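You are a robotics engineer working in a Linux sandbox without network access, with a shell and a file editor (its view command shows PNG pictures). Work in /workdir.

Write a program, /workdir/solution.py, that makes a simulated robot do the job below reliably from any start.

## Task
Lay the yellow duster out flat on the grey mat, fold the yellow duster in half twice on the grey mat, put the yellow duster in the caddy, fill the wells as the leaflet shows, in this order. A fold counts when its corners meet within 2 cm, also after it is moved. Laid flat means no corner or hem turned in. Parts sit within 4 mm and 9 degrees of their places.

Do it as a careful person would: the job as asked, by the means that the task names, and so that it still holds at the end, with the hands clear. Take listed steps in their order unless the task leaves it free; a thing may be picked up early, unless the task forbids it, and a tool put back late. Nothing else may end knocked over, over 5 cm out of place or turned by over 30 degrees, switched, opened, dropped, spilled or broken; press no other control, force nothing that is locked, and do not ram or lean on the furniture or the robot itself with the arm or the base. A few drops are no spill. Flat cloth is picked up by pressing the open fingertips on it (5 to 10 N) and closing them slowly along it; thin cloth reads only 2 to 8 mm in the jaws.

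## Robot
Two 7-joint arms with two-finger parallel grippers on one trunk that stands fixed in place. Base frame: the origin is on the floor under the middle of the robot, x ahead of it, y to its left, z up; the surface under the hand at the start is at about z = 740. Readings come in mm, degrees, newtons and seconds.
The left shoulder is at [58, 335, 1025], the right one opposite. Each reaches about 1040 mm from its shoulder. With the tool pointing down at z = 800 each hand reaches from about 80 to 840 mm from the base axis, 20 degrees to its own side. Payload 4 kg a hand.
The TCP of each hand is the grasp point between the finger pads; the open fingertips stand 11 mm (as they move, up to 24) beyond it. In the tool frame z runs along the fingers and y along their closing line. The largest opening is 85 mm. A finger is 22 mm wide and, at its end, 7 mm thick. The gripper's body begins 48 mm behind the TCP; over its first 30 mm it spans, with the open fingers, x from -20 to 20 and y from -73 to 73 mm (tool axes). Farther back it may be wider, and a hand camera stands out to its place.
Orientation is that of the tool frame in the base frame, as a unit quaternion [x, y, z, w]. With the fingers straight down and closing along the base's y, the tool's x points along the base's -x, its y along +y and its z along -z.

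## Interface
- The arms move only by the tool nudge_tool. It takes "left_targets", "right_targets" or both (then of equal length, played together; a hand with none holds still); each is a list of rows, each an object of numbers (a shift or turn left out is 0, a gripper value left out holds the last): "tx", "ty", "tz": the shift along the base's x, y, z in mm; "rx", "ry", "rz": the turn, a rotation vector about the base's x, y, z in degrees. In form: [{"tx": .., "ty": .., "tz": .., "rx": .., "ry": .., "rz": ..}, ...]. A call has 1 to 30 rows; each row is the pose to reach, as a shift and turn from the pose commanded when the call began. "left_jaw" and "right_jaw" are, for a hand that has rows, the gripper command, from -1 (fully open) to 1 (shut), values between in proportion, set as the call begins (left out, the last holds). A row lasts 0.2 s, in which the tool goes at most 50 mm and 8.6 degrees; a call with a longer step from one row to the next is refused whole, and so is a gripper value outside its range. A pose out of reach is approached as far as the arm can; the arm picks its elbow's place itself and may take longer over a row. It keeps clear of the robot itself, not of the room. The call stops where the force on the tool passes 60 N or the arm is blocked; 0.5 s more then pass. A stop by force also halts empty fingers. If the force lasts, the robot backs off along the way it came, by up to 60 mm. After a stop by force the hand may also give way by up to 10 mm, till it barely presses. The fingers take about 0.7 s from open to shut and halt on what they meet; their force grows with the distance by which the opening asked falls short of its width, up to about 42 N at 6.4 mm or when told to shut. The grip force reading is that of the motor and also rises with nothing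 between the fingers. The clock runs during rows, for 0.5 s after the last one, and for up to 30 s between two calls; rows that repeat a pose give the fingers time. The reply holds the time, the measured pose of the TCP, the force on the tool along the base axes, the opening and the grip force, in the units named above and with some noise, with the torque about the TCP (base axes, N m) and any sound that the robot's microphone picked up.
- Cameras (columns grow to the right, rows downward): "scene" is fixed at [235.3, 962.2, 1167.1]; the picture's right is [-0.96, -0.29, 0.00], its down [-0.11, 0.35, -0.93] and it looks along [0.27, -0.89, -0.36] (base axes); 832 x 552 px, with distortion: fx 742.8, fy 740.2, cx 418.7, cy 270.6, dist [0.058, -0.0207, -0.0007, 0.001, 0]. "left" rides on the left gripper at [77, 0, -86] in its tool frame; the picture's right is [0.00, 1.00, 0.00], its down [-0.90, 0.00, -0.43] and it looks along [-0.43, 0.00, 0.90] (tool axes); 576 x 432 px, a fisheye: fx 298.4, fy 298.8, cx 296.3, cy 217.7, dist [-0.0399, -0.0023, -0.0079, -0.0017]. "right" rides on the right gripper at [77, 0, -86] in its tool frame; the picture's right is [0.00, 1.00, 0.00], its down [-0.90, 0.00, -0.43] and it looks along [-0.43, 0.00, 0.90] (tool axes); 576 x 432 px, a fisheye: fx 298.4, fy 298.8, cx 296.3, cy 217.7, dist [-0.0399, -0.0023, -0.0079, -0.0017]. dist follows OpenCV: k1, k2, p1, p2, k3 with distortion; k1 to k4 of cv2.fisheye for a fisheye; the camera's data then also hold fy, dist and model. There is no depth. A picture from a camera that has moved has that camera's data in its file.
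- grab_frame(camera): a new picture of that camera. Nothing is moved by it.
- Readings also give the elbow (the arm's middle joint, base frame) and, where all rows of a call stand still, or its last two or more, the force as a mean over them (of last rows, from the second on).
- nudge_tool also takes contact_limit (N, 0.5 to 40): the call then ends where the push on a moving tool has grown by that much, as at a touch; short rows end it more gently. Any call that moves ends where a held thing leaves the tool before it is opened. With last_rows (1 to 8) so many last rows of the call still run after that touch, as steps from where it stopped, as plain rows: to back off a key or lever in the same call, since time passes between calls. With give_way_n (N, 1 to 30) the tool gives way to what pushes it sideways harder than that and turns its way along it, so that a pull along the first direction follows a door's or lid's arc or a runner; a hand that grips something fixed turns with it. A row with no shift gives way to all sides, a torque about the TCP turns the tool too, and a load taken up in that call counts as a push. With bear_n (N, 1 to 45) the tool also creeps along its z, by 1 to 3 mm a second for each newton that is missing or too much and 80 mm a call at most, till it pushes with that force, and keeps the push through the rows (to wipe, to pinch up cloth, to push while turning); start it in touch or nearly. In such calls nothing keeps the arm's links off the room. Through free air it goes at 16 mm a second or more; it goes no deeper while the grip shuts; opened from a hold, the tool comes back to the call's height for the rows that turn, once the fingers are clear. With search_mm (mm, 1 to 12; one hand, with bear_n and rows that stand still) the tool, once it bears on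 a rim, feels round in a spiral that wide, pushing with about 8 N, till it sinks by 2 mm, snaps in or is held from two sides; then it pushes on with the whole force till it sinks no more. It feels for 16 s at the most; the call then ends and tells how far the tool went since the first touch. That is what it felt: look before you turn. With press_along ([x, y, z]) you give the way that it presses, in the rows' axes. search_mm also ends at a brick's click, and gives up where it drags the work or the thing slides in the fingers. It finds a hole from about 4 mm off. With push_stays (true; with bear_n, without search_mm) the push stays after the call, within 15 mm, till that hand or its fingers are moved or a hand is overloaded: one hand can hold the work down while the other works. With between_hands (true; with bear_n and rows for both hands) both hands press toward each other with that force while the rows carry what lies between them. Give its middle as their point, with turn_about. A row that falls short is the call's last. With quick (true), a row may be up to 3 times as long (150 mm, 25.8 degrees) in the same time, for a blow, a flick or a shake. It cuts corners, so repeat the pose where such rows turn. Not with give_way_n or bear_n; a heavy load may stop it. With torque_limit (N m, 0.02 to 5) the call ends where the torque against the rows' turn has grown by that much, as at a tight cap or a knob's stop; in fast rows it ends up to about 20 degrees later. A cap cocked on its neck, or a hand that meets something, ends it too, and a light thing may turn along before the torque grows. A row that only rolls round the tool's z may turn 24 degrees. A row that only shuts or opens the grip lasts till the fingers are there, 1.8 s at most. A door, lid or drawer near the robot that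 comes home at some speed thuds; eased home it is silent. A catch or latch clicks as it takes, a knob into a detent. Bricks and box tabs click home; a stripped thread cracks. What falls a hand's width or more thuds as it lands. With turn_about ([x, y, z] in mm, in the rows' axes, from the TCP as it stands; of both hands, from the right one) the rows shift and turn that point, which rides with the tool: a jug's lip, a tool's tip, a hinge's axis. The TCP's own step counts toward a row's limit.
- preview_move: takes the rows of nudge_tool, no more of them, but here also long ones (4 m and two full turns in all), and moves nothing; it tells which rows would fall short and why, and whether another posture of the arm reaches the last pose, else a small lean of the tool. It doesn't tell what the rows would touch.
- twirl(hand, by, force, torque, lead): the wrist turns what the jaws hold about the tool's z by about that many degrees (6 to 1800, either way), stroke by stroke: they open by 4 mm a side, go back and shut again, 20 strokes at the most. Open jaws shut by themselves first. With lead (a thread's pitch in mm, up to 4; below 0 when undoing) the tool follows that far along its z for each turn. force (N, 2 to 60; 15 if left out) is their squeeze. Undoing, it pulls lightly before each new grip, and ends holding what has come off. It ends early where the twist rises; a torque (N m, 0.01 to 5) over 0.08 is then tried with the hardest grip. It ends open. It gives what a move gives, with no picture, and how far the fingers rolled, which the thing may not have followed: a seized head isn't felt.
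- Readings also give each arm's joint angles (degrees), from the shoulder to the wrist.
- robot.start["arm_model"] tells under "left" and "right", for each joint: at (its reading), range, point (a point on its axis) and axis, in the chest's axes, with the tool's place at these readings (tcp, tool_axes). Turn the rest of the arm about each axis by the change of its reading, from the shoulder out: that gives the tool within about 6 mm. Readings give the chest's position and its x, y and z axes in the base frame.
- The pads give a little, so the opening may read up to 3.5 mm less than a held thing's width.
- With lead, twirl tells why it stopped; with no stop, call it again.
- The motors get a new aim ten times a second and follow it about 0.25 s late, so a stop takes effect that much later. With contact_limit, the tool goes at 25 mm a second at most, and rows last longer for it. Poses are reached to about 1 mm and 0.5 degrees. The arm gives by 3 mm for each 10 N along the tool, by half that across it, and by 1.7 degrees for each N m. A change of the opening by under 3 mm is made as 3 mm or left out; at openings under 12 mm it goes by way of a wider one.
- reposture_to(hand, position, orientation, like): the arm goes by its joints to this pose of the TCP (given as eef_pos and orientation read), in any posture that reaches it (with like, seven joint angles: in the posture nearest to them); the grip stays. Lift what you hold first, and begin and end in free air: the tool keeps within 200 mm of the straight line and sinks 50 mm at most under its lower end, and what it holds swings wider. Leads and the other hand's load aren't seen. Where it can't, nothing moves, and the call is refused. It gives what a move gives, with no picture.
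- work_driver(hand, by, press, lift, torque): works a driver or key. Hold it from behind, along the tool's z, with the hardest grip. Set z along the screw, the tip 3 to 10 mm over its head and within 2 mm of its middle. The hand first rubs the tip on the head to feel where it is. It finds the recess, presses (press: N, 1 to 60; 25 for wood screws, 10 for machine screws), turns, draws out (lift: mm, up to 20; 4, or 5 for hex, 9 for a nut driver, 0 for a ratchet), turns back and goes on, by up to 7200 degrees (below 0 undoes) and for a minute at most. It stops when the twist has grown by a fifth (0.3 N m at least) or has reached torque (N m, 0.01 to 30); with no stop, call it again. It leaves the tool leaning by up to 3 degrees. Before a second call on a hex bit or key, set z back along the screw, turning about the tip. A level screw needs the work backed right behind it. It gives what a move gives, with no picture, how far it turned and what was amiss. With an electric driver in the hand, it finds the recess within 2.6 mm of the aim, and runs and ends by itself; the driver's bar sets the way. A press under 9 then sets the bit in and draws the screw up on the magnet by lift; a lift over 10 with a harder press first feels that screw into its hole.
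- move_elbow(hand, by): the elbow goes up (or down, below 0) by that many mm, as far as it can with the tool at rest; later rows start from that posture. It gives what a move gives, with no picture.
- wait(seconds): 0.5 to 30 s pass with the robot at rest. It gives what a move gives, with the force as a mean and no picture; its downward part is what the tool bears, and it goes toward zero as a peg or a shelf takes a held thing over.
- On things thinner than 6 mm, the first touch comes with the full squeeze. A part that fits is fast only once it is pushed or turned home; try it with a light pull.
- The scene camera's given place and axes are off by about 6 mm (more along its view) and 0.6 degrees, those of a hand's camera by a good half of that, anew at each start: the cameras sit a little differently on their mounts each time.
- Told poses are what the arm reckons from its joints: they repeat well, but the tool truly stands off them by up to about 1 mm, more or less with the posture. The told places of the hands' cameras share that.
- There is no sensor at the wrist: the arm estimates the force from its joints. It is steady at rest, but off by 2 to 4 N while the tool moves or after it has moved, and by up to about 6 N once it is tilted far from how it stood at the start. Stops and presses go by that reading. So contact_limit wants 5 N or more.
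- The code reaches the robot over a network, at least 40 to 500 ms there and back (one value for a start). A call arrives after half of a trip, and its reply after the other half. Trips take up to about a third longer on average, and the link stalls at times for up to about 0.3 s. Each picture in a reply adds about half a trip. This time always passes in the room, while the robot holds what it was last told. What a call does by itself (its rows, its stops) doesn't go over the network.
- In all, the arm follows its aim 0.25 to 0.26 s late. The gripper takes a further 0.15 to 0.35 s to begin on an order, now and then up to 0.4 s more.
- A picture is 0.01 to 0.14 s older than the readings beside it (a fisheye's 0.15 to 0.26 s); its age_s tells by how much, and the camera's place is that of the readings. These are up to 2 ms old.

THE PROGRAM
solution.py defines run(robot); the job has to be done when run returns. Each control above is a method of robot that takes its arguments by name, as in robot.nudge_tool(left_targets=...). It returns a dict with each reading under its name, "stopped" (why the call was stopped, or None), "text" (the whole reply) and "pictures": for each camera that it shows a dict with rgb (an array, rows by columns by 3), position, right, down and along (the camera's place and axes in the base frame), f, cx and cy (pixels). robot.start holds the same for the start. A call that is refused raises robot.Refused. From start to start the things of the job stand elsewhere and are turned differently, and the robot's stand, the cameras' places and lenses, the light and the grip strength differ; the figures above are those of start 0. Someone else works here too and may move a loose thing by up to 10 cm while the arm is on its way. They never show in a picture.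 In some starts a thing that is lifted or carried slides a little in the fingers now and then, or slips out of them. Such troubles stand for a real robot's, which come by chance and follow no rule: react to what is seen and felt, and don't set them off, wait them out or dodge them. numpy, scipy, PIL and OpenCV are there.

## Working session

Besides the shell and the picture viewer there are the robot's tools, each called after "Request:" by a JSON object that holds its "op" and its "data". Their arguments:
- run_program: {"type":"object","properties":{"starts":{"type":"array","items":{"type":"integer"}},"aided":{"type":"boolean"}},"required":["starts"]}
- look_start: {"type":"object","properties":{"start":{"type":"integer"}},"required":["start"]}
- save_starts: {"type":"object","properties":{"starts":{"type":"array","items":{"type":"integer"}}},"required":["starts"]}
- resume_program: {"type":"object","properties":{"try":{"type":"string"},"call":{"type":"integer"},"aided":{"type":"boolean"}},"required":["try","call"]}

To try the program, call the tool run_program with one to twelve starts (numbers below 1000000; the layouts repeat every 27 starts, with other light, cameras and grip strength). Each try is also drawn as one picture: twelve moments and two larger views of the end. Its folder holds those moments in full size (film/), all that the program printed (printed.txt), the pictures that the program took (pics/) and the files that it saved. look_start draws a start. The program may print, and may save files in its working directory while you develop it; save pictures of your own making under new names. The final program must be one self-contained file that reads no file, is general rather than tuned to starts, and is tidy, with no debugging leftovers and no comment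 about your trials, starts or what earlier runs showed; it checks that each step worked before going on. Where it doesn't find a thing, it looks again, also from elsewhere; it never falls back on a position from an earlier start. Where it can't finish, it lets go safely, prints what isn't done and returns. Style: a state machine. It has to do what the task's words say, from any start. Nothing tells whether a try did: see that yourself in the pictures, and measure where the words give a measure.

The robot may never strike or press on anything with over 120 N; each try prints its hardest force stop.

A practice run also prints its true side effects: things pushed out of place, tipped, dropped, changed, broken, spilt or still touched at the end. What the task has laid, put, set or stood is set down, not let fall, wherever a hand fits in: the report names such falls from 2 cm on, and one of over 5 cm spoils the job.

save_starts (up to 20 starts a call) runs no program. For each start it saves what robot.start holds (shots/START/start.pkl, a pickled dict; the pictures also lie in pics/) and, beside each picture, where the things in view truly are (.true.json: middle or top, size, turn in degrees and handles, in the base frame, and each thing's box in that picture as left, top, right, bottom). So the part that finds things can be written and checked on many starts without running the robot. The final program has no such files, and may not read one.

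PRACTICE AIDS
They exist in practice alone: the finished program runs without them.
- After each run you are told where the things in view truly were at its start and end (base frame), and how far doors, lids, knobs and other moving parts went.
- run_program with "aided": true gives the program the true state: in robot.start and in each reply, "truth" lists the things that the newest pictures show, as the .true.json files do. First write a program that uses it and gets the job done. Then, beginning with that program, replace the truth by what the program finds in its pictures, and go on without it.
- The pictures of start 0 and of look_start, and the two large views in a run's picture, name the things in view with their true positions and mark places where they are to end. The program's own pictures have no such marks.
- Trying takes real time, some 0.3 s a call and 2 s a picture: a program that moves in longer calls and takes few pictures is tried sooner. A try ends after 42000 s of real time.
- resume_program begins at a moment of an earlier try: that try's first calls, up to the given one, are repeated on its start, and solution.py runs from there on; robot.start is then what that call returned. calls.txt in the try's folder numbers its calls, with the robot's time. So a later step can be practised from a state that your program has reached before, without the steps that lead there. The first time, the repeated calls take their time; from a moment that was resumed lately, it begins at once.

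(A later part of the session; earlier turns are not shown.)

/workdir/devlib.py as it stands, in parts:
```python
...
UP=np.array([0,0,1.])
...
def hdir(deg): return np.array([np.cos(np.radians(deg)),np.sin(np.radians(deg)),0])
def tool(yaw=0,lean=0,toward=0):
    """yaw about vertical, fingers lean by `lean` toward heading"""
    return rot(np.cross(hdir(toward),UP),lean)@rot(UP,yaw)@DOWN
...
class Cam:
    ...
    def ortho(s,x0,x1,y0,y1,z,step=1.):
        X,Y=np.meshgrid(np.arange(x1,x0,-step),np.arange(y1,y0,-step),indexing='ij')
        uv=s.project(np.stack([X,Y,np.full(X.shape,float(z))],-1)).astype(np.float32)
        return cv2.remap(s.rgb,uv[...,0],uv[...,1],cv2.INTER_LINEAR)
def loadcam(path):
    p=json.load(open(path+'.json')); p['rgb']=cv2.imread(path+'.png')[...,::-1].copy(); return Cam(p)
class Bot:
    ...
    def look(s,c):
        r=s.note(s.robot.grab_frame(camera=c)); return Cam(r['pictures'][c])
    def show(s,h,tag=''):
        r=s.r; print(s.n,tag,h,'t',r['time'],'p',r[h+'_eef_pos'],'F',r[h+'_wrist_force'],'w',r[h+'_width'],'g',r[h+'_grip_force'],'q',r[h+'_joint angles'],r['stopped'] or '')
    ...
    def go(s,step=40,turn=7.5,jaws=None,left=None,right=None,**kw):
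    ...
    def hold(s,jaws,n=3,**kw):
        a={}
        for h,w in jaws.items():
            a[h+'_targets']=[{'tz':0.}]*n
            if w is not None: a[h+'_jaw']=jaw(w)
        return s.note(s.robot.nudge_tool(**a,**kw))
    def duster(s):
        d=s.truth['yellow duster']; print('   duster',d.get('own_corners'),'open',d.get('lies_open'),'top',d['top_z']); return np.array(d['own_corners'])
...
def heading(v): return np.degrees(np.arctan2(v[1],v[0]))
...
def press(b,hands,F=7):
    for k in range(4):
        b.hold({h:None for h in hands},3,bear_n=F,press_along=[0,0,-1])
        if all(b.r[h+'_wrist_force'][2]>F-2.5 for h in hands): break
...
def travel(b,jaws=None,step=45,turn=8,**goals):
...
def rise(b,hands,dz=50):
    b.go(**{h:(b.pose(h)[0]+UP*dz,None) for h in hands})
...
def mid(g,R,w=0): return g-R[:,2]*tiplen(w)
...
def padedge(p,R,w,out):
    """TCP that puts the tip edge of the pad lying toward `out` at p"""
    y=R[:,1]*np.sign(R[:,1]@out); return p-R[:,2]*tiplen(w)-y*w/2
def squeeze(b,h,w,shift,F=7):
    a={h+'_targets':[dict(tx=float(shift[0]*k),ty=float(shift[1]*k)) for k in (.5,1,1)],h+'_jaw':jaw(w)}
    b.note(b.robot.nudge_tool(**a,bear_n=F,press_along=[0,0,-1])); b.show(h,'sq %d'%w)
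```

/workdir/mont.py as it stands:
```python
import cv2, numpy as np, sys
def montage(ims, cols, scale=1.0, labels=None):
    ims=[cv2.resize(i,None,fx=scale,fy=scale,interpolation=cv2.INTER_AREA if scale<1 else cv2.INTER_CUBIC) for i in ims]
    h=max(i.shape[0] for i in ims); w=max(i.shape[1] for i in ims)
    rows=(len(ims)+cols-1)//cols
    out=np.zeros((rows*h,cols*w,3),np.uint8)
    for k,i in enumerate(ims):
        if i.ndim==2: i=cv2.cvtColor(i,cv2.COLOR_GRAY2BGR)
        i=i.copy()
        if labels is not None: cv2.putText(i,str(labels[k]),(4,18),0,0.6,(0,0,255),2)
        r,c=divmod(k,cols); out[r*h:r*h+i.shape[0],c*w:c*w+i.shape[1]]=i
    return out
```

```bash
cd /workdir; cat pics.py; ls runs/034_start11/pics | grep png | tail -12; python pics.py 034 0 200 4 0.7
```

```text
import sys,glob
from mont import *
run=sys.argv[1]
lo=int(sys.argv[2]) if len(sys.argv)>2 else 1; hi=int(sys.argv[3]) if len(sys.argv)>3 else 9999
cols=int(sys.argv[4]) if len(sys.argv)>4 else 4; sc=float(sys.argv[5]) if len(sys.argv)>5 else 0.8
cam=sys.argv[6] if len(sys.argv)>6 else ''
fs=[f for f in sorted(glob.glob(f'runs/{run}*/pics/*.png')) if lo<=int(f.split('/')[-1].split('_')[0])<=hi and cam in f.split('/')[-1]]
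ims=[cv2.imread(f) for f in fs]
ims=[cv2.resize(i,(576,382),interpolation=cv2.INTER_AREA) if i.shape[1]>576 and cam!='scene' else i for i in ims]
cv2.imwrite('v/a.png',montage(ims,cols,sc,[f.split('/')[1].split('start')[-1]+' '+f.split('/')[-1][:-4] for f in fs])); print(len(fs))
093_right.png
095_right.png
098_right.png
099_scene.png
101_right.png
102_scene.png
104_right.png
106_right.png
108_scene.png
110_right.png
10
```

View /workdir/v/a.png

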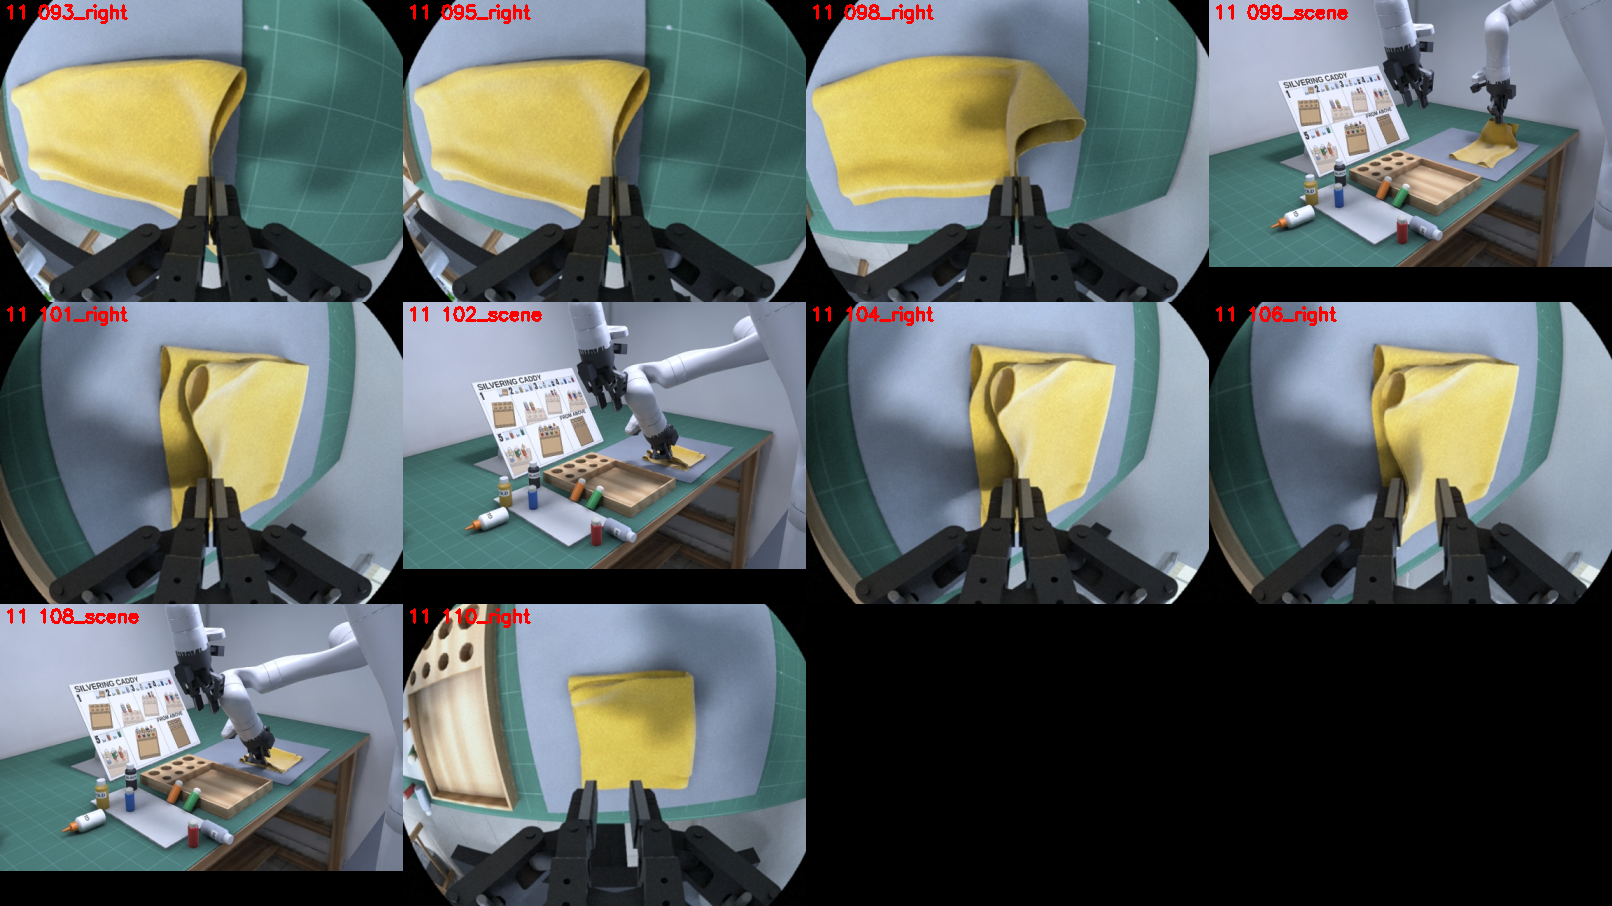

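```bash
cd /workdir; tail -3 runs/034_start11/calls.txt; cat > /tmp/o.py <<'EOF'
import sys; sys.path.insert(0,'/workdir')
from devlib import *
c=loadcam('/workdir/runs/034_start11/pics/110_right')
im=c.ortho(380,700,-220,140,748,0.5)
cv2.imwrite('/workdir/v/a.png',im[...,::-1])
print(json.load(open('/workdir/shots/11/pics/000_scene.true.json')))
EOF
python /tmp/o.py | cut -c1-3500
```

```text
85 121.0 s grab_frame
86 123.2 s nudge_tool
87 123.5 s grab_frame
{'time_s': 0.0, 'things': [{'name': 'yellow duster', 'centre': [735.0, -456.0, 741.0], 'corners': [[538.0, -385.0, 741.0], [635.0, -588.0, 747.0], [940.0, -536.0, 741.0], [815.0, -261.0, 742.0]], 'top_z': 754.0, 'own_corners': [[940.0, -536.0, 741.0], [815.0, -261.0, 742.0], [538.0, -385.0, 741.0], [680.0, -540.0, 749.0]], 'lies_open': 0.98, 'box': [487, 225, 647, 275]}, {'name': 'grey mat', 'top': [595.0, -100.0, 744.0], 'size': [356.0, 356.0], 'yaw': -86.0}, {'name': 'caddy', 'top': [531.0, 220.0, 746.0], 'size': [194.0, 200.0], 'yaw': -90.0}, {'name': 'caddy', 'centre': [580.0, 220.0, 755.0], 'size': [206.0, 310.0, 30.0], 'yaw': -90.0, 'tilt': 0, 'foot_top_z': [740.0, 770.0], 'box': [287, 310, 563, 447]}, {'name': 'silver paint bottle', 'centre': [399.0, 395.0, 755.0], 'size': [30.0, 30.0, 74.0], 'yaw': -94.0, 'tilt': 90, 'foot_top_z': [734.0, 775.0], 'box': [414, 445, 482, 497]}, {'name': 'gold paint bottle', 'centre': [690.0, 477.0, 783.0], 'size': [30.0, 30.0, 74.0], 'yaw': -159.0, 'tilt': 0, 'foot_top_z': [746.0, 820.0], 'box': [196, 360, 227, 425]}, {'name': 'black paint bottle', 'centre': [715.0, 368.0, 783.0], 'size': [30.0, 30.0, 74.0], 'yaw': -123.0, 'tilt': 0, 'foot_top_z': [746.0, 820.0], 'box': [257, 327, 284, 386]}, {'name': 'white glue bottle', 'centre': [648.0, 558.0, 757.0], 'size': [34.0, 34.0, 92.0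], 'yaw': -7.0, 'tilt': 90, 'foot_top_z': [737.0, 776.0], 'box': [128, 423, 218, 472]}, {'name': 'red paint dauber', 'centre': [423.0, 445.0, 770.0], 'size': [22.0, 22.0, 60.0], 'yaw': -60.0, 'tilt': 0, 'foot_top_z': [740.0, 800.0], 'box': [388, 444, 410, 504]}, {'name': 'blue paint dauber', 'centre': [628.0, 443.0, 776.0], 'size': [22.0, 22.0, 60.0], 'yaw': 170.0, 'tilt': 0, 'foot_top_z': [746.0, 806.0], 'box': [257, 378, 279, 429]}, {'name': 'green paint dauber', 'centre': [520.0, 338.0, 769.0], 'size': [22.0, 22.0, 60.0], 'yaw': 103.0, 'tilt': 41, 'foot_top_z': [738.0, 801.0], 'box': [377, 379, 415, 430]}, {'name': 'orange paint dauber', 'centre': [580.0, 337.0, 770.0], 'size': [22.0, 22.0, 60.0], 'yaw': 56.0, 'tilt': 37, 'foot_top_z': [737.0, 803.0], 'box': [344, 364, 377, 413]}, {'name': 'grey mat', 'centre': [595.0, -100.0, 742.0], 'size': [360.0, 360.0, 4.0], 'yaw': -86.0, 'tilt': 0, 'foot_top_z': [740.0, 744.0], 'box': [397, 263, 683, 376]}, {'name': 'bottle board', 'centre': [595.0, 422.0, 743.0], 'size': [130.0, 290.0, 6.0], 'yaw': -93.0, 'tilt': 0, 'foot_top_z': [740.0, 746.0], 'box': [186, 378, 422, 509]}]}
```

View /workdir/v/a.png

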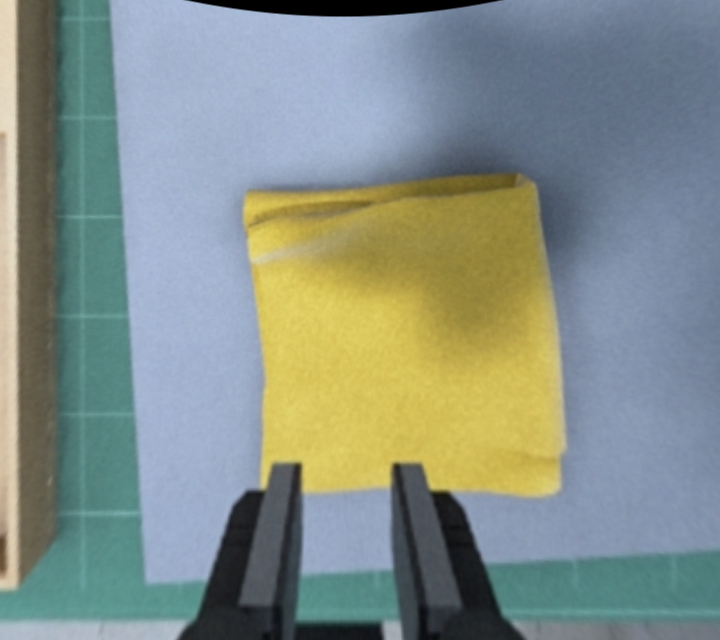

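```bash
cd /workdir; cat > solution.py <<'EOF'
import sys; sys.path.insert(0,'/workdir')
from devlib import *
def run(robot):
    b=Bot(robot); h='left'; b.hold({h:None},1); b.look('right'); C=b.duster()
    ey=hdir(94); ex=np.cross(ey,UP); yw=heading(ex)
    E=np.array([530,-138,744.]); w=44; R=tool(yw+180,4,yw+90)
    travel(b,right=([480,-420,950],tool(180)))
    inner=lambda z,w: (padedge(E+ey*32+UP*z,R,w,ey),R)
    travel(b,left=inner(70,w),jaws={h:w})
    b.go(left=inner(9,w)); b.look(h); press(b,[h],5); b.show(h); b.look(h); b.duster()
    for w in (33,22,11,0):
        squeeze(b,h,w,ey*5.5,5); b.look(h); b.duster()
    rise(b,[h],40); b.show(h); b.look(h); b.look('scene'); b.duster()
    B=np.array([531,220,746.]); R=lambda l: tool(180,l,90)
    at=lambda y,z,l=0: (mid(B+[0,y,z],R(l)),R(l))
    b.go(left=[at(-290,120),at(-200,150)],step=20); b.look('scene'); b.duster()
    b.go(left=[at(-60,125),at(10,90)],step=15); b.look('scene'); b.look(h); b.duster()
    b.go(left=[at(55,45),at(66,12)],step=12); b.look('scene'); b.look(h); b.duster(); b.show(h)
    b.hold({h:28},3); b.look(h); b.duster()
    rise(b,[h],150); b.look(h); b.look('scene'); b.duster()
EOF
```

```text
(no output)
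```

Request:
{"op": "resume_program", "data": {"try": "034_start11", "call": 87, "aided": true}}

```text
start 11: the program ran to its end; ended at 163 s after 33 calls; force stops 0; side effects: none; picture: runs/035_start11/film.png
truly, at the start (base frame, mm): yellow duster middle [735.0, -456.0, 741.0], its own corners [[940.0, -536.0, 741.0], [815.0, -261.0, 742.0], [538.0, -385.0, 741.0], [680.0, -540.0, 749.0]], 98% lying open; grey mat top [595.0, -100.0, 744.0], turned -86.0 degrees; caddy top [531.0, 220.0, 746.0], turned -90.0 degrees; caddy middle [580.0, 220.0, 755.0], turned -90.0 degrees; silver paint bottle middle [399.0, 395.0, 755.0], turned -94.0 degrees; gold paint bottle middle [690.0, 477.0, 783.0], turned -159.0 degrees; black paint bottle middle [715.0, 368.0, 783.0], turned -123.0 degrees; white glue bottle middle [648.0, 558.0, 757.0], turned -7.0 degrees; red paint dauber middle [423.0, 445.0, 770.0], turned -60.0 degrees; blue paint dauber middle [628.0, 443.0, 776.0], turned 170.0 degrees; green paint dauber middle [520.0, 338.0, 769.0], turned 103.0 degrees; orange paint dauber middle [580.0, 337.0, 770.0], turned 56.0 degrees; grey mat middle [595.0, -100.0, 742.0], turned -86.0 degrees; bottle board middle [595.0, 422.0, 743.0], turned -93.0 degrees
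truly, at the end (base frame, mm): yellow duster middle [544.0, 238.0, 751.0], its own corners [[483.0, 175.0, 747.0], [492.0, 146.0, 748.0], [475.0, 152.0, 747.0], [499.0, 153.0, 747.0]], 28% lying open; grey mat top [594.0, -98.0, 744.0], turned -87.0 degrees; caddy top [531.0, 220.0, 746.0], turned -90.0 degrees; caddy middle [580.0, 220.0, 755.0], turned -90.0 degrees; silver paint bottle middle [399.0, 395.0, 755.0], turned -94.0 degrees; gold paint bottle middle [690.0, 477.0, 783.0], turned -159.0 degrees; black paint bottle middle [715.0, 368.0, 783.0], turned -123.0 degrees; white glue bottle middle [648.0, 558.0, 757.0], turned -7.0 degrees; red paint dauber middle [423.0, 445.0, 770.0], turned -60.0 degrees; blue paint dauber middle [628.0, 443.0, 776.0], turned 170.0 degrees; green paint dauber middle [520.0, 338.0, 769.0], turned 103.0 degrees; orange paint dauber middle [580.0, 337.0, 770.0], turned 56.0 degrees; bottle board middle [595.0, 422.0, 743.0], turned -93.0 degrees; grey mat middle [594.0, -98.0, 742.0], turned -87.0 degrees; caddy leaflet middle [908.0, 171.0, 873.0], turned -87.0 degrees
   duster [[452.0, 3.0, 748.0], [469.0, 9.0, 745.0], [450.0, 5.0, 745.0], [452.0, 11.0, 748.0]] open 0.27 top 773.0
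8  left t 136.0 p [529.7, -128.7, 767.2] F [0.4, 0.1, 4.2] w 44.1 g 0.1 q [52.5, 66.1, 20.9, 48.1, -17.5, 71.1, -41.0] 
   duster [[452.0, 3.0, 748.0], [469.0, 9.0, 744.0], [450.0, 5.0, 744.0], [452.0, 11.0, 748.0]] open 0.27 top 776.0
10 sq 33 left t 137.7 p [529.3, -125.2, 768.2] F [2.2, -3.6, 4.1] w 33.6 g 1.4 q [52.5, 65.3, 20.8, 49.9, -17.6, 69.8, -40.4] 
   duster [[450.0, 0.0, 747.0], [469.0, 9.0, 744.0], [450.0, 5.0, 744.0], [452.0, 10.0, 748.0]] open 0.27 top 777.0
12 sq 22 left t 139.4 p [529.4, -119.5, 769.1] F [1.6, -3.8, 5.8] w 20.7 g 2.6 q [52.4, 64.7, 20.8, 51.0, -17.4, 69.4, -40.0] 
   duster [[450.0, 0.0, 747.0], [469.0, 9.0, 745.0], [450.0, 5.0, 745.0], [452.0, 10.0, 748.0]] open 0.26 top 780.0
14 sq 11 left t 141.2 p [529.6, -114.3, 770.3] F [2.3, -3.0, 5.7] w 11.1 g 1.5 q [52.2, 63.8, 20.7, 53.0, -17.3, 68.0, -39.4] 
   duster [[451.0, -2.0, 748.0], [469.0, 9.0, 745.0], [450.0, 5.0, 745.0], [452.0, 10.0, 748.0]] open 0.24 top 778.0
16 sq 0 left t 143.4 p [529.3, -107.3, 770.2] F [1.9, -2.2, 5.1] w 3.3 g 10.0 q [52.0, 63.3, 20.6, 54.2, -17.2, 67.7, -38.8] 
   duster [[451.0, -2.0, 749.0], [469.0, 9.0, 745.0], [450.0, 7.0, 745.0], [453.0, 12.0, 749.0]] open 0.24 top 779.0
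18  left t 145.5 p [527.2, -106.8, 806.5] F [1.2, 0.0, 0.4] w 2.7 g 9.4 q [52.0, 60.7, 20.9, 53.0, -16.4, 71.6, -39.3] 
   duster [[455.0, -2.0, 748.0], [469.0, 9.0, 745.0], [453.0, 10.0, 745.0], [458.0, 9.0, 748.0]] open 0.23 top 809.0
   duster [[482.0, 48.0, 771.0], [500.0, -23.0, 757.0], [488.0, 14.0, 751.0], [497.0, 26.0, 752.0]] open 0.09 top 920.0
   duster [[483.0, 173.0, 747.0], [489.0, 131.0, 747.0], [470.0, 148.0, 747.0], [496.0, 148.0, 746.0]] open 0.18 top 865.0
   duster [[483.0, 175.0, 747.0], [494.0, 145.0, 747.0], [474.0, 152.0, 747.0], [499.0, 153.0, 747.0]] open 0.25 top 793.0
28  left t 157.4 p [531.1, 285.6, 782.5] F [0.6, 0.8, 2.2] w 3.3 g 9.8 q [16.1, 42.3, 17.0, 100.5, -18.0, 40.1, 10.3] 
   duster [[483.0, 175.0, 747.0], [494.0, 143.0, 747.0], [474.0, 152.0, 747.0], [499.0, 153.0, 747.0]] open 0.27 top 793.0
   duster [[483.0, 175.0, 747.0], [492.0, 146.0, 748.0], [475.0, 152.0, 747.0], [499.0, 153.0, 747.0]] open 0.28 top 777.0
```

```bash
cd /workdir; cat runs/035_start11/printed.txt | cut -c1-200; python pics.py 035 0 200 5 0.6
```

```text
   duster [[452.0, 3.0, 748.0], [469.0, 9.0, 745.0], [450.0, 5.0, 745.0], [452.0, 11.0, 748.0]] open 0.27 top 773.0
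8  left t 136.0 p [529.7, -128.7, 767.2] F [0.4, 0.1, 4.2] w 44.1 g 0.1 q [52.5, 66.1, 20.9, 48.1, -17.5, 71.1, -41.0] 
   duster [[452.0, 3.0, 748.0], [469.0, 9.0, 744.0], [450.0, 5.0, 744.0], [452.0, 11.0, 748.0]] open 0.27 top 776.0
10 sq 33 left t 137.7 p [529.3, -125.2, 768.2] F [2.2, -3.6, 4.1] w 33.6 g 1.4 q [52.5, 65.3, 20.8, 49.9, -17.6, 69.8, -40.4] 
   duster [[450.0, 0.0, 747.0], [469.0, 9.0, 744.0], [450.0, 5.0, 744.0], [452.0, 10.0, 748.0]] open 0.27 top 777.0
12 sq 22 left t 139.4 p [529.4, -119.5, 769.1] F [1.6, -3.8, 5.8] w 20.7 g 2.6 q [52.4, 64.7, 20.8, 51.0, -17.4, 69.4, -40.0] 
   duster [[450.0, 0.0, 747.0], [469.0, 9.0, 745.0], [450.0, 5.0, 745.0], [452.0, 10.0, 748.0]] open 0.26 top 780.0
14 sq 11 left t 141.2 p [529.6, -114.3, 770.3] F [2.3, -3.0, 5.7] w 11.1 g 1.5 q [52.2, 63.8, 20.7, 53.0, -17.3, 68.0, -39.4] 
   duster [[451.0, -2.0, 748.0], [469.0, 9.0, 745.0], [450.0, 5.0, 745.0], [452.0, 10.0, 748.0]] open 0.24 top 778.0
16 sq 0 left t 143.4 p [529.3, -107.3, 770.2] F [1.9, -2.2, 5.1] w 3.3 g 10.0 q [52.0, 63.3, 20.6, 54.2, -17.2, 67.7, -38.8] 
   duster [[451.0, -2.0, 749.0], [469.0, 9.0, 745.0], [450.0, 7.0, 745.0], [453.0, 12.0, 749.0]] open 0.24 top 779.0
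18  left t 145.5 p [527.2, -106.8, 806.5] F [1.2, 0.0, 0.4] w 2.7 g 9.4 q [52.0, 60.7, 20.9, 53.0, -16.4, 71.6, -39.3] 
   duster [[455.0, -2.0, 748.0], [469.0, 9.0, 745.0], [453.0, 10.0, 745.0], [458.0, 9.0, 748.0]] open 0.23 top 809.0
   duster [[482.0, 48.0, 771.0], [500.0, -23.0, 757.0], [488.0, 14.0, 751.0], [497.0, 26.0, 752.0]] open 0.09 top 920.0
   duster [[483.0, 173.0, 747.0], [489.0, 131.0, 747.0], [470.0, 148.0, 747.0], [496.0, 148.0, 746.0]] open 0.18 top 865.0
   duster [[483.0, 175.0, 747.0], [494.0, 145.0, 747.0], [474.0, 152.0, 747.0], [499.0, 153.0, 747.0]] open 0.25 top 793.0
28  left t 157.4 p [531.1, 285.6, 782.5] F [0.6, 0.8, 2.2] w 3.3 g 9.8 q [16.1, 42.3, 17.0, 100.5, -18.0, 40.1, 10.3] 
   duster [[483.0, 175.0, 747.0], [494.0, 143.0, 747.0], [474.0, 152.0, 747.0], [499.0, 153.0, 747.0]] open 0.27 top 793.0
   duster [[483.0, 175.0, 747.0], [492.0, 146.0, 748.0], [475.0, 152.0, 747.0], [499.0, 153.0, 747.0]] open 0.28 top 777.0
18
```

View /workdir/v/a.png

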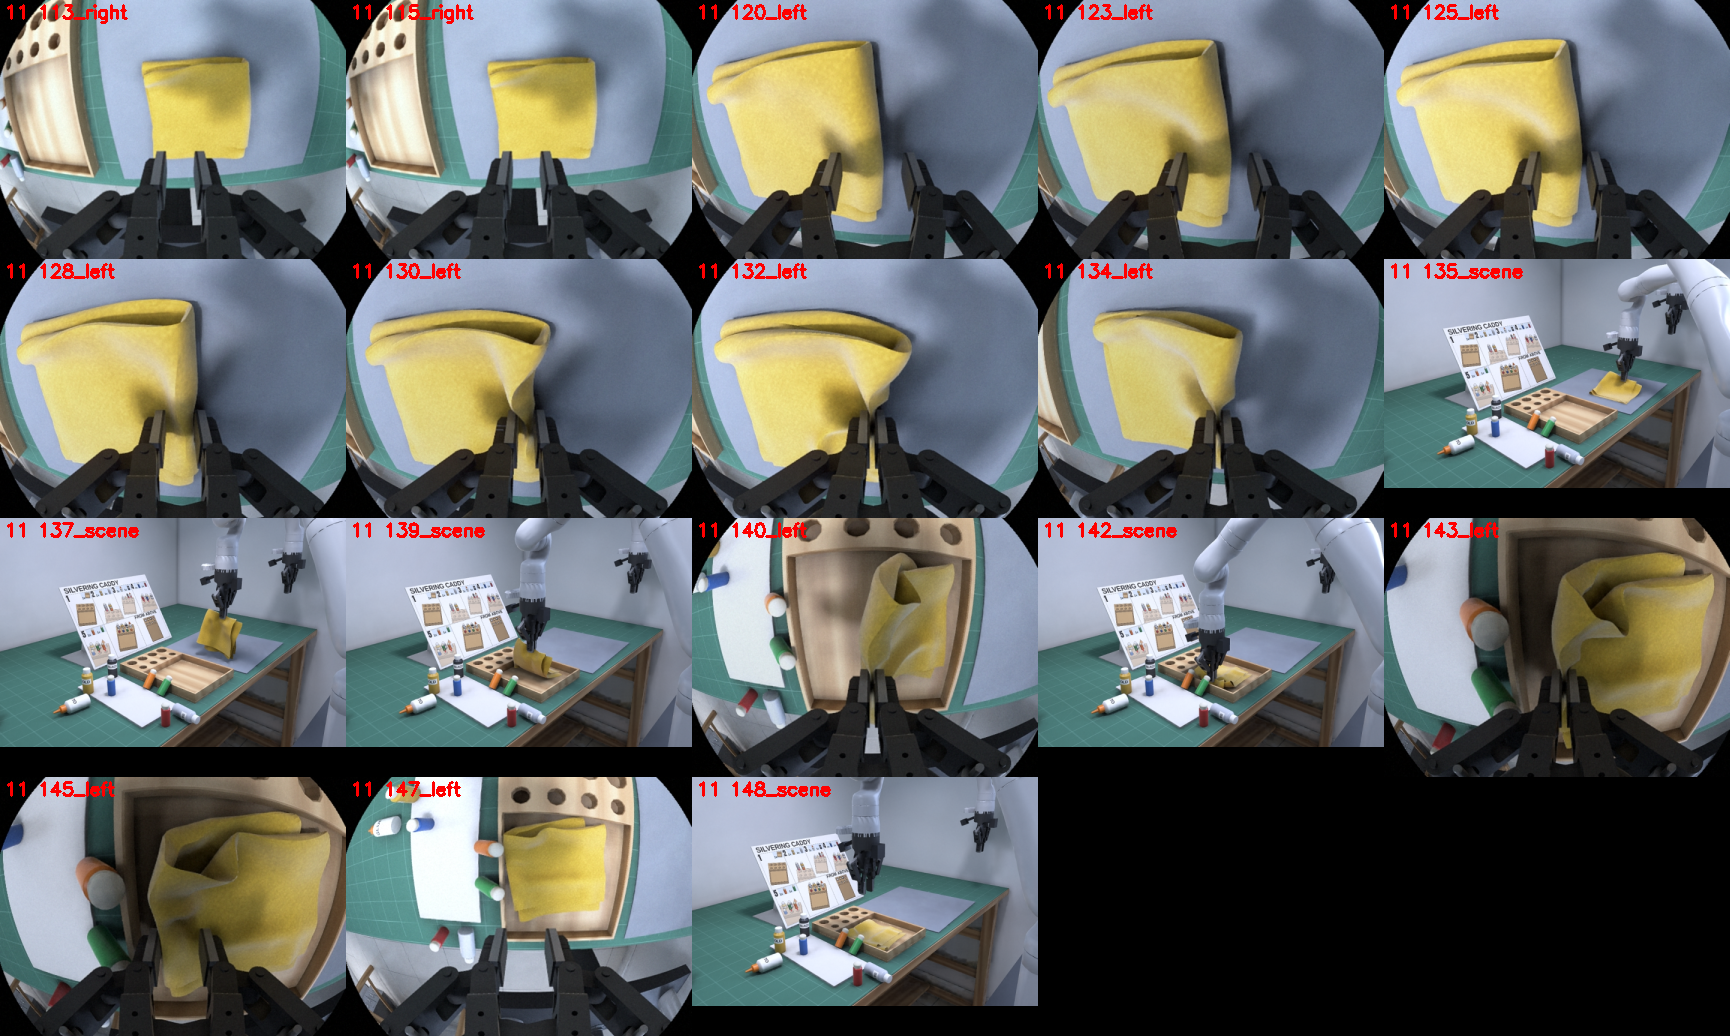

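```bash
cd /workdir; for r in 027 028 030 031 032; do echo == $r; sed -n 3,40p runs/${r}_start11/solution.py | cut -c1-220; cut -c1-130 runs/${r}_start11/printed.txt | tail -14; done
```

```text
== 027
def run(robot):
    b=Bot(robot); b.hold({'left':None},1); b.look('left')
    M=np.array(b.truth['grey mat']['centre']); C=b.duster()
    ey=hdir(94); ex=np.cross(ey,UP); yw=heading(ex)
    E=M-ey*180+ex*((C[0]-M)@ex+70); E[2]=744; h='right'; w=60; lam=12
    R=tool(yw+180,lam,yw+90)
    at=lambda y,z: (padedge(E+ey*y+UP*z,R,w,-ey),R)
    travel(b,left=(E+[0,400,150],tool(90,35,-90)),right=at(-22,60),jaws={h:w})
    b.go(right=at(-22,0)); press(b,[h],5); b.show(h); print(at(-22,-2)[0])
    b.go(right=[at(-22,2),at(-22,-1.5)],step=2); b.show(h); b.look(h)
    for y,z in ((-8,-1.5),(-2,-1.5),(1,6),(8,14),(20,18),(32,10)):
        b.go(right=at(y,z),step=3); b.show(h); b.look(h); b.duster()
[ 543.30456489 -280.61036079  766.62652562]
6  right t 88.5 p [543.5, -280.4, 765.7] F [-0.1, 0.0, 1.9] w 60.3 g 1.0 q [-6.0, 45.8, -6.2, 97.6, -12.4, 38.6, 15.4] 
8  right t 90.7 p [541.8, -265.9, 766.0] F [0.3, -2.9, -1.0] w 60.0 g 0.1 q [-4.3, 45.7, -6.2, 97.9, -12.7, 38.1, 14.0] 
   duster [[474.0, -293.0, 745.0], [469.0, 7.0, 745.0], [455.0, -1.0, 745.0], [477.0, -291.0, 746.0]] open 0.5 top 760.0
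10  right t 92.2 p [541.9, -261.0, 766.6] F [-0.4, -0.9, -1.3] w 60.0 g 0.2 q [-3.3, 45.4, -5.9, 98.2, -12.6, 37.6, 13.2] 
   duster [[474.0, -293.0, 745.0], [469.0, 7.0, 745.0], [455.0, -1.0, 745.0], [477.0, -291.0, 746.0]] open 0.5 top 760.0
12  right t 93.9 p [541.5, -258.0, 774.2] F [-0.2, -0.7, -1.6] w 60.0 g 0.1 q [-2.9, 44.5, -5.9, 98.1, -12.6, 38.5, 12.6] 
   duster [[474.0, -293.0, 745.0], [469.0, 7.0, 745.0], [455.0, -1.0, 745.0], [478.0, -291.0, 746.0]] open 0.5 top 760.0
14  right t 95.8 p [541.3, -250.2, 783.1] F [-0.5, -0.8, 0.2] w 60.0 g 0.0 q [-2.1, 43.8, -5.8, 97.4, -12.6, 40.3, 11.6] 
   duster [[475.0, -293.0, 745.0], [469.0, 7.0, 745.0], [455.0, -1.0, 745.0], [478.0, -291.0, 746.0]] open 0.5 top 760.0
16  right t 97.9 p [540.9, -239.3, 786.5] F [-0.2, -0.9, -0.7] w 60.0 g 0.0 q [-0.7, 43.4, -5.7, 97.3, -12.7, 40.4, 10.3] 
   duster [[475.0, -293.0, 745.0], [469.0, 7.0, 745.0], [455.0, -1.0, 745.0], [478.0, -291.0, 746.0]] open 0.5 top 760.0
18  right t 100.0 p [539.1, -226.3, 778.8] F [2.1, -0.2, -0.6] w 60.0 g 0.0 q [1.2, 44.0, -5.5, 98.0, -12.8, 38.6, 8.9] 
   duster [[475.0, -293.0, 745.0], [469.0, 7.0, 745.0], [455.0, -1.0, 745.0], [478.0, -291.0, 746.0]] open 0.5 top 760.0
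== 028
def run(robot):
    b=Bot(robot); h='right'; b.hold({h:None},1); b.look(h); C=b.duster()
    ey=hdir(90.4); ex=np.cross(ey,UP); yw=heading(ex)
    p,R0=b.pose(h); g=p+R0[:,2]*24; g[2]=745; R=lambda l: tool(yw+180,l,yw-90)
    at=lambda y,z,l: (mid(g+ey*y+UP*z,R(l)),R(l))
    travel(b,left=([540,300,1000],tool(90,20,-90)))
    b.go(right=[at(5,35,5),at(40,60,15),at(90,65,25)],step=12,turn=5); b.look(h); b.look('scene'); b.duster()
    b.go(right=[at(150,55,35),at(195,30,40),at(210,10,40)],step=12,turn=5); b.look(h); b.look('scene'); b.duster(); b.show(h)
    b.hold({h:30},3); b.look(h); b.duster()
    b.go(right=[at(240,22,40),at(270,80,20)],step=12,turn=5); b.look('scene')
    travel(b,right=([540,-30,900],tool(180))); b.look(h); b.duster()
   duster [[473.0, -257.0, 745.0], [469.0, 41.0, 745.0], [470.0, 40.0, 747.0], [483.0, -250.0, 746.0]] open 0.5 top 763.0
   duster [[472.0, -257.0, 745.0], [469.0, 42.0, 745.0], [470.0, 40.0, 747.0], [477.0, -252.0, 746.0]] open 0.51 top 763.0
   duster [[472.0, -257.0, 745.0], [469.0, 42.0, 745.0], [469.0, 41.0, 746.0], [477.0, -252.0, 746.0]] open 0.51 top 762.0
9  right t 105.3 p [538.1, 11.0, 775.7] F [2.5, -0.4, 1.8] w 52.8 g 0.0 q [51.8, 80.7, 18.7, 24.5, 9.6, 104.1, -43.6] 
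   duster [[472.0, -257.0, 745.0], [469.0, 42.0, 745.0], [471.0, 40.0, 747.0], [477.0, -252.0, 746.0]] open 0.5 top 763.0
   duster [[472.0, -257.0, 745.0], [469.0, 42.0, 745.0], [462.0, 46.0, 745.0], [477.0, -252.0, 746.0]] open 0.51 top 761.0
== 030
def run(robot):
    b=Bot(robot); b.hold({'left':None},1); b.look('left')
    M=np.array(b.truth['grey mat']['centre']); C=b.duster()
    ey=unit((C[1]+C[2]-C[0]-C[3])*[1,1,0]); ex=np.cross(ey,UP); yw=heading(ex)
    E=(C[0]+C[3])/2+ex*65; E[2]=744; h='right'; w=44; lam=4
    R=tool(yw+180,lam,yw+90)
    at=lambda y,z: (padedge(E+ey*y+UP*z,R,w,-ey),R)
    travel(b,left=(E+[0,550,250],tool(90,20,-90)),right=at(-6,60),jaws={h:w})
    b.go(right=at(-6,3)); press(b,[h],7); b.show(h); b.look(h)
    for w1 in (34,24,14,0):
        squeeze(b,h,w1,ey*(w-w1)/2*0.8); w=w1; b.look(h); b.duster()
    rise(b,[h],30); b.look(h); b.show(h); b.duster()
   duster [[471.0, -258.0, 745.0], [469.0, 41.0, 745.0], [469.0, 40.0, 746.0], [475.0, -259.0, 746.0]] open 0.51 top 762.0
5  right t 85.0 p [538.2, -244.5, 767.1] F [-3.7, -2.6, 10.4] w 44.7 g 2.1 q [7.5, 44.3, -0.3, 98.5, -5.8, 37.1, -2.3] 
7 sq 34 right t 86.8 p [538.7, -244.9, 768.2] F [-3.1, -7.9, 7.0] w 35.1 g 4.7 q [7.7, 44.1, 0.0, 98.5, -5.8, 37.1, -2.8] 
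   duster [[471.0, -257.0, 744.0], [469.0, 41.0, 744.0], [469.0, 40.0, 746.0], [475.0, -259.0, 745.0]] open 0.51 top 762.0
9 sq 24 right t 88.5 p [539.3, -240.6, 768.5] F [-0.6, -7.8, 7.5] w 24.9 g 4.2 q [8.3, 44.1, 0.0, 98.4, -5.8, 37.0, -3.0] 
   duster [[471.0, -257.0, 744.0], [469.0, 41.0, 744.0], [469.0, 40.0, 745.0], [476.0, -258.0, 746.0]] open 0.51 top 762.0
11 sq 14 right t 90.2 p [539.5, -234.0, 768.9] F [0.9, -5.3, 5.9] w 15.3 g 5.5 q [8.9, 44.2, 0.1, 98.1, -6.0, 37.3, -3.8] 
   duster [[473.0, -250.0, 745.0], [469.0, 42.0, 745.0], [470.0, 40.0, 746.0], [487.0, -258.0, 745.0]] open 0.49 top 763.0
13 sq 0 right t 92.4 p [539.8, -226.6, 769.5] F [1.7, -1.7, 6.5] w 1.5 g 38.5 q [9.1, 44.1, -0.5, 98.3, -6.3, 36.8, -3.7] 
   duster [[473.0, -244.0, 745.0], [469.0, 42.0, 745.0], [464.0, 38.0, 745.0], [500.0, -256.0, 745.0]] open 0.49 top 761.0
16  right t 93.8 p [537.3, -225.7, 794.4] F [-0.1, 0.0, -1.6] w 1.5 g 38.7 q [9.5, 41.5, -0.2, 97.5, -6.0, 40.6, -4.4] 
   duster [[472.0, -250.0, 745.0], [469.0, 42.0, 745.0], [464.0, 38.0, 745.0], [507.0, -249.0, 745.0]] open 0.49 top 783.0
== 031
def run(robot):
    b=Bot(robot); h='right'; b.hold({h:None},1); b.look(h); C=b.duster()
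    R=tool(180); g=np.array([515,-62,748.])
    b.go(right=[(mid(g+UP*40,R),R),(mid(g+UP*3,R),R)],jaws={h:0}); press(b,[h],5); b.show(h); b.look(h)
    p=b.pose(h)[0]+UP*2
    b.go(right=(p,R))
    for y in (25,50,75,100,125):
        b.go(right=(p+[0,y,0],R),step=6); b.show(h); b.look(h); b.duster()
    rise(b,[h],40)
    travel(b,right=([540,-30,900],tool(180)),jaws={h:85}); b.look(h); b.duster()
   duster [[478.0, -39.0, 757.0], [469.0, 41.0, 745.0], [454.0, 43.0, 745.0], [482.0, 57.0, 762.0]] open 0.26 top 774.0
4  right t 119.2 p [515.3, -62.4, 770.1] F [-1.4, -0.5, 8.2] w 0.0 g 31.3 q [35.0, 47.8, 7.8, 89.0, -8.4, 43.7, -23.7] 
7  right t 122.3 p [514.6, -37.8, 770.7] F [0.2, -0.8, -2.0] w 0.0 g 31.2 q [37.4, 48.9, 8.1, 86.0, -8.4, 45.7, -26.1] 
   duster [[473.0, -15.0, 752.0], [469.0, 41.0, 745.0], [454.0, 43.0, 745.0], [481.0, 59.0, 761.0]] open 0.25 top 775.0
9  right t 124.4 p [515.7, -12.0, 771.9] F [0.3, 0.1, -0.1] w 0.0 g 31.3 q [39.0, 50.3, 8.0, 82.4, -8.8, 48.0, -28.0] 
   duster [[467.0, 1.0, 758.0], [469.0, 41.0, 745.0], [454.0, 43.0, 745.0], [478.0, 61.0, 757.0]] open 0.23 top 792.0
11  right t 126.5 p [514.9, 13.1, 772.1] F [0.6, -0.9, -1.1] w 0.0 g 30.7 q [41.6, 51.7, 8.5, 78.9, -8.6, 49.9, -30.7] 
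   duster [[466.0, 32.0, 758.0], [469.0, 41.0, 744.0], [454.0, 43.0, 745.0], [475.0, 66.0, 751.0]] open 0.21 top 800.0
13  right t 128.7 p [515.7, 37.2, 771.7] F [0.2, -1.7, -0.3] w 0.0 g 31.1 q [43.3, 53.4, 8.7, 75.0, -8.7, 52.2, -32.7] 
   duster [[483.0, 117.0, 741.0], [469.0, 41.0, 745.0], [454.0, 43.0, 745.0], [474.0, 71.0, 745.0]] open 0.25 top 801.0
15  right t 130.8 p [514.9, 62.4, 772.6] F [0.9, -0.3, -2.5] w 0.0 g 31.4 q [45.1, 55.1, 8.9, 70.8, -8.8, 54.7, -34.8] 
   duster [[483.0, 117.0, 741.0], [469.0, 41.0, 745.0], [454.0, 43.0, 745.0], [474.0, 71.0, 746.0]] open 0.24 top 802.0
   duster [[483.0, 117.0, 741.0], [469.0, 41.0, 745.0], [454.0, 43.0, 745.0], [474.0, 71.0, 747.0]] open 0.26 top 799.0
== 032
def run(robot):
    b=Bot(robot); b.hold({'left':None},1); b.look('left')
    M=np.array(b.truth['grey mat']['centre']); C=b.duster()
    ey=hdir(94); ex=np.cross(ey,UP); yw=heading(ex)
    E=M-ey*180+ex*((C[0]-M)@ex+70); E[2]=744; h='right'; w=50; lam=22
    R=tool(yw+180,lam,yw+90); off=np.zeros(3)
    at=lambda y,z: (padedge(E+ey*y+UP*z,R,w,-ey)+off,R)
    travel(b,left=(E+[0,550,250],tool(90,20,-90)),right=at(-12,60),jaws={h:w})
    b.go(right=at(-12,1)); press(b,[h],4); b.show(h); 
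    dz=b.pose(h)[0][2]-at(-12,-4+7*np.sin(np.radians(lam)))[0][2]; print('dz',dz); off[2]=dz+0.9
    def rel():
        p,Q=b.pose(h); y=Q[:,1]*np.sign(Q[:,1]@-ey); q=p+Q[:,2]*tiplen(w)+y*w/2-E-off; print('   pad',round(q@ey,1),round(q[2],1))
    b.go(right=[at(-12,3),at(-8,-1.3)],step=2); rel(); b.look(h)
    for y,z in ((-2,-1.3),(1,-.6),(4,1.2),(8,4),(13,7),(20,9),(30,6)):
        b.go(right=at(y,z),step=1.5); rel(); b.show(h); b.look(h); b.duster()
12  right t 94.2 p [541.5, -265.5, 771.3] F [-1.6, -4.8, 0.9] w 50.7 g 2.3 q [-12.9, 47.8, -10.8, 96.7, -21.0, 41.8, 25.2] 
   duster [[473.0, -291.0, 745.0], [469.0, 9.0, 745.0], [455.0, 1.0, 745.0], [477.0, -289.0, 746.0]] open 0.5 top 761.0
   pad 10.6 4.8
14  right t 96.3 p [541.5, -258.3, 777.1] F [-1.1, -1.2, -2.1] w 50.1 g 0.1 q [-12.5, 47.2, -11.1, 96.7, -21.0, 42.2, 25.0] 
   duster [[474.0, -289.0, 745.0], [469.0, 10.0, 745.0], [455.0, 2.0, 745.0], [478.0, -287.0, 746.0]] open 0.5 top 761.0
   pad 12.5 6.9
16  right t 98.0 p [542.7, -256.1, 779.2] F [-0.5, -0.6, -0.9] w 50.1 g 0.1 q [-11.9, 46.7, -10.9, 96.8, -20.9, 41.9, 24.5] 
   duster [[475.0, -290.0, 745.0], [469.0, 10.0, 745.0], [455.0, 2.0, 745.0], [478.0, -287.0, 746.0]] open 0.5 top 761.0
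   pad 20.6 9.3
18  right t 100.3 p [540.8, -248.2, 781.6] F [1.6, -1.6, -0.3] w 50.1 g 0.0 q [-10.9, 46.6, -10.8, 96.6, -20.9, 42.6, 23.3] 
   duster [[475.0, -289.0, 754.0], [469.0, 10.0, 745.0], [455.0, 2.0, 745.0], [476.0, -284.0, 753.0]] open 0.49 top 767.0
   pad 30.0 6.0
20  right t 102.8 p [540.2, -238.8, 778.3] F [0.9, -1.7, -0.3] w 50.1 g 0.1 q [-10.1, 46.5, -11.2, 97.6, -21.4, 40.6, 23.1] 
   duster [[478.0, -275.0, 770.0], [469.0, 10.0, 745.0], [455.0, 2.0, 745.0], [474.0, -275.0, 770.0]] open 0.48 top 773.0
```

```bash
cd /workdir; cat > solution.py <<'EOF'
import sys; sys.path.insert(0,'/workdir')
from devlib import *
def run(robot):
    b=Bot(robot); h='left'; b.hold({h:None},1); b.look('right'); C=b.duster()
    d=hdir(-42); E=np.array([456,8,744.])+d*22; w=78; R=tool(-42+180)
    travel(b,right=([480,-420,950],tool(180)))
    travel(b,left=(mid(E+UP*70,R,w),R),jaws={h:w})
    b.go(left=(mid(E+UP*3,R,w),R)); b.look(h); press(b,[h],8); b.show(h); b.look(h); b.duster()
    for w in (62,48,34,20,0):
        squeeze(b,h,w,d*0,8); b.look(h); b.duster()
    rise(b,[h],40); b.show(h); b.look(h); b.look('scene'); b.duster()
    B=np.array([531,220,746.]); 
    at=lambda x,y,z: (mid(B+[x,y,z],R),R)
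    b.go(left=[at(-20,-230,130),at(30,-180,225)],step=20); b.look('scene'); b.duster()
    b.go(left=[at(80,-80,215),at(30,-30,150)],step=15); b.look('scene'); b.look(h); b.duster()
    b.go(left=[at(-30,30,70),at(-58,58,10)],step=12); b.look('scene'); b.look(h); b.duster(); b.show(h)
    b.hold({h:40},3); b.look(h); b.duster()
    rise(b,[h],150); b.look(h); b.look('scene'); b.duster()
EOF
```

```text
(no output)
```

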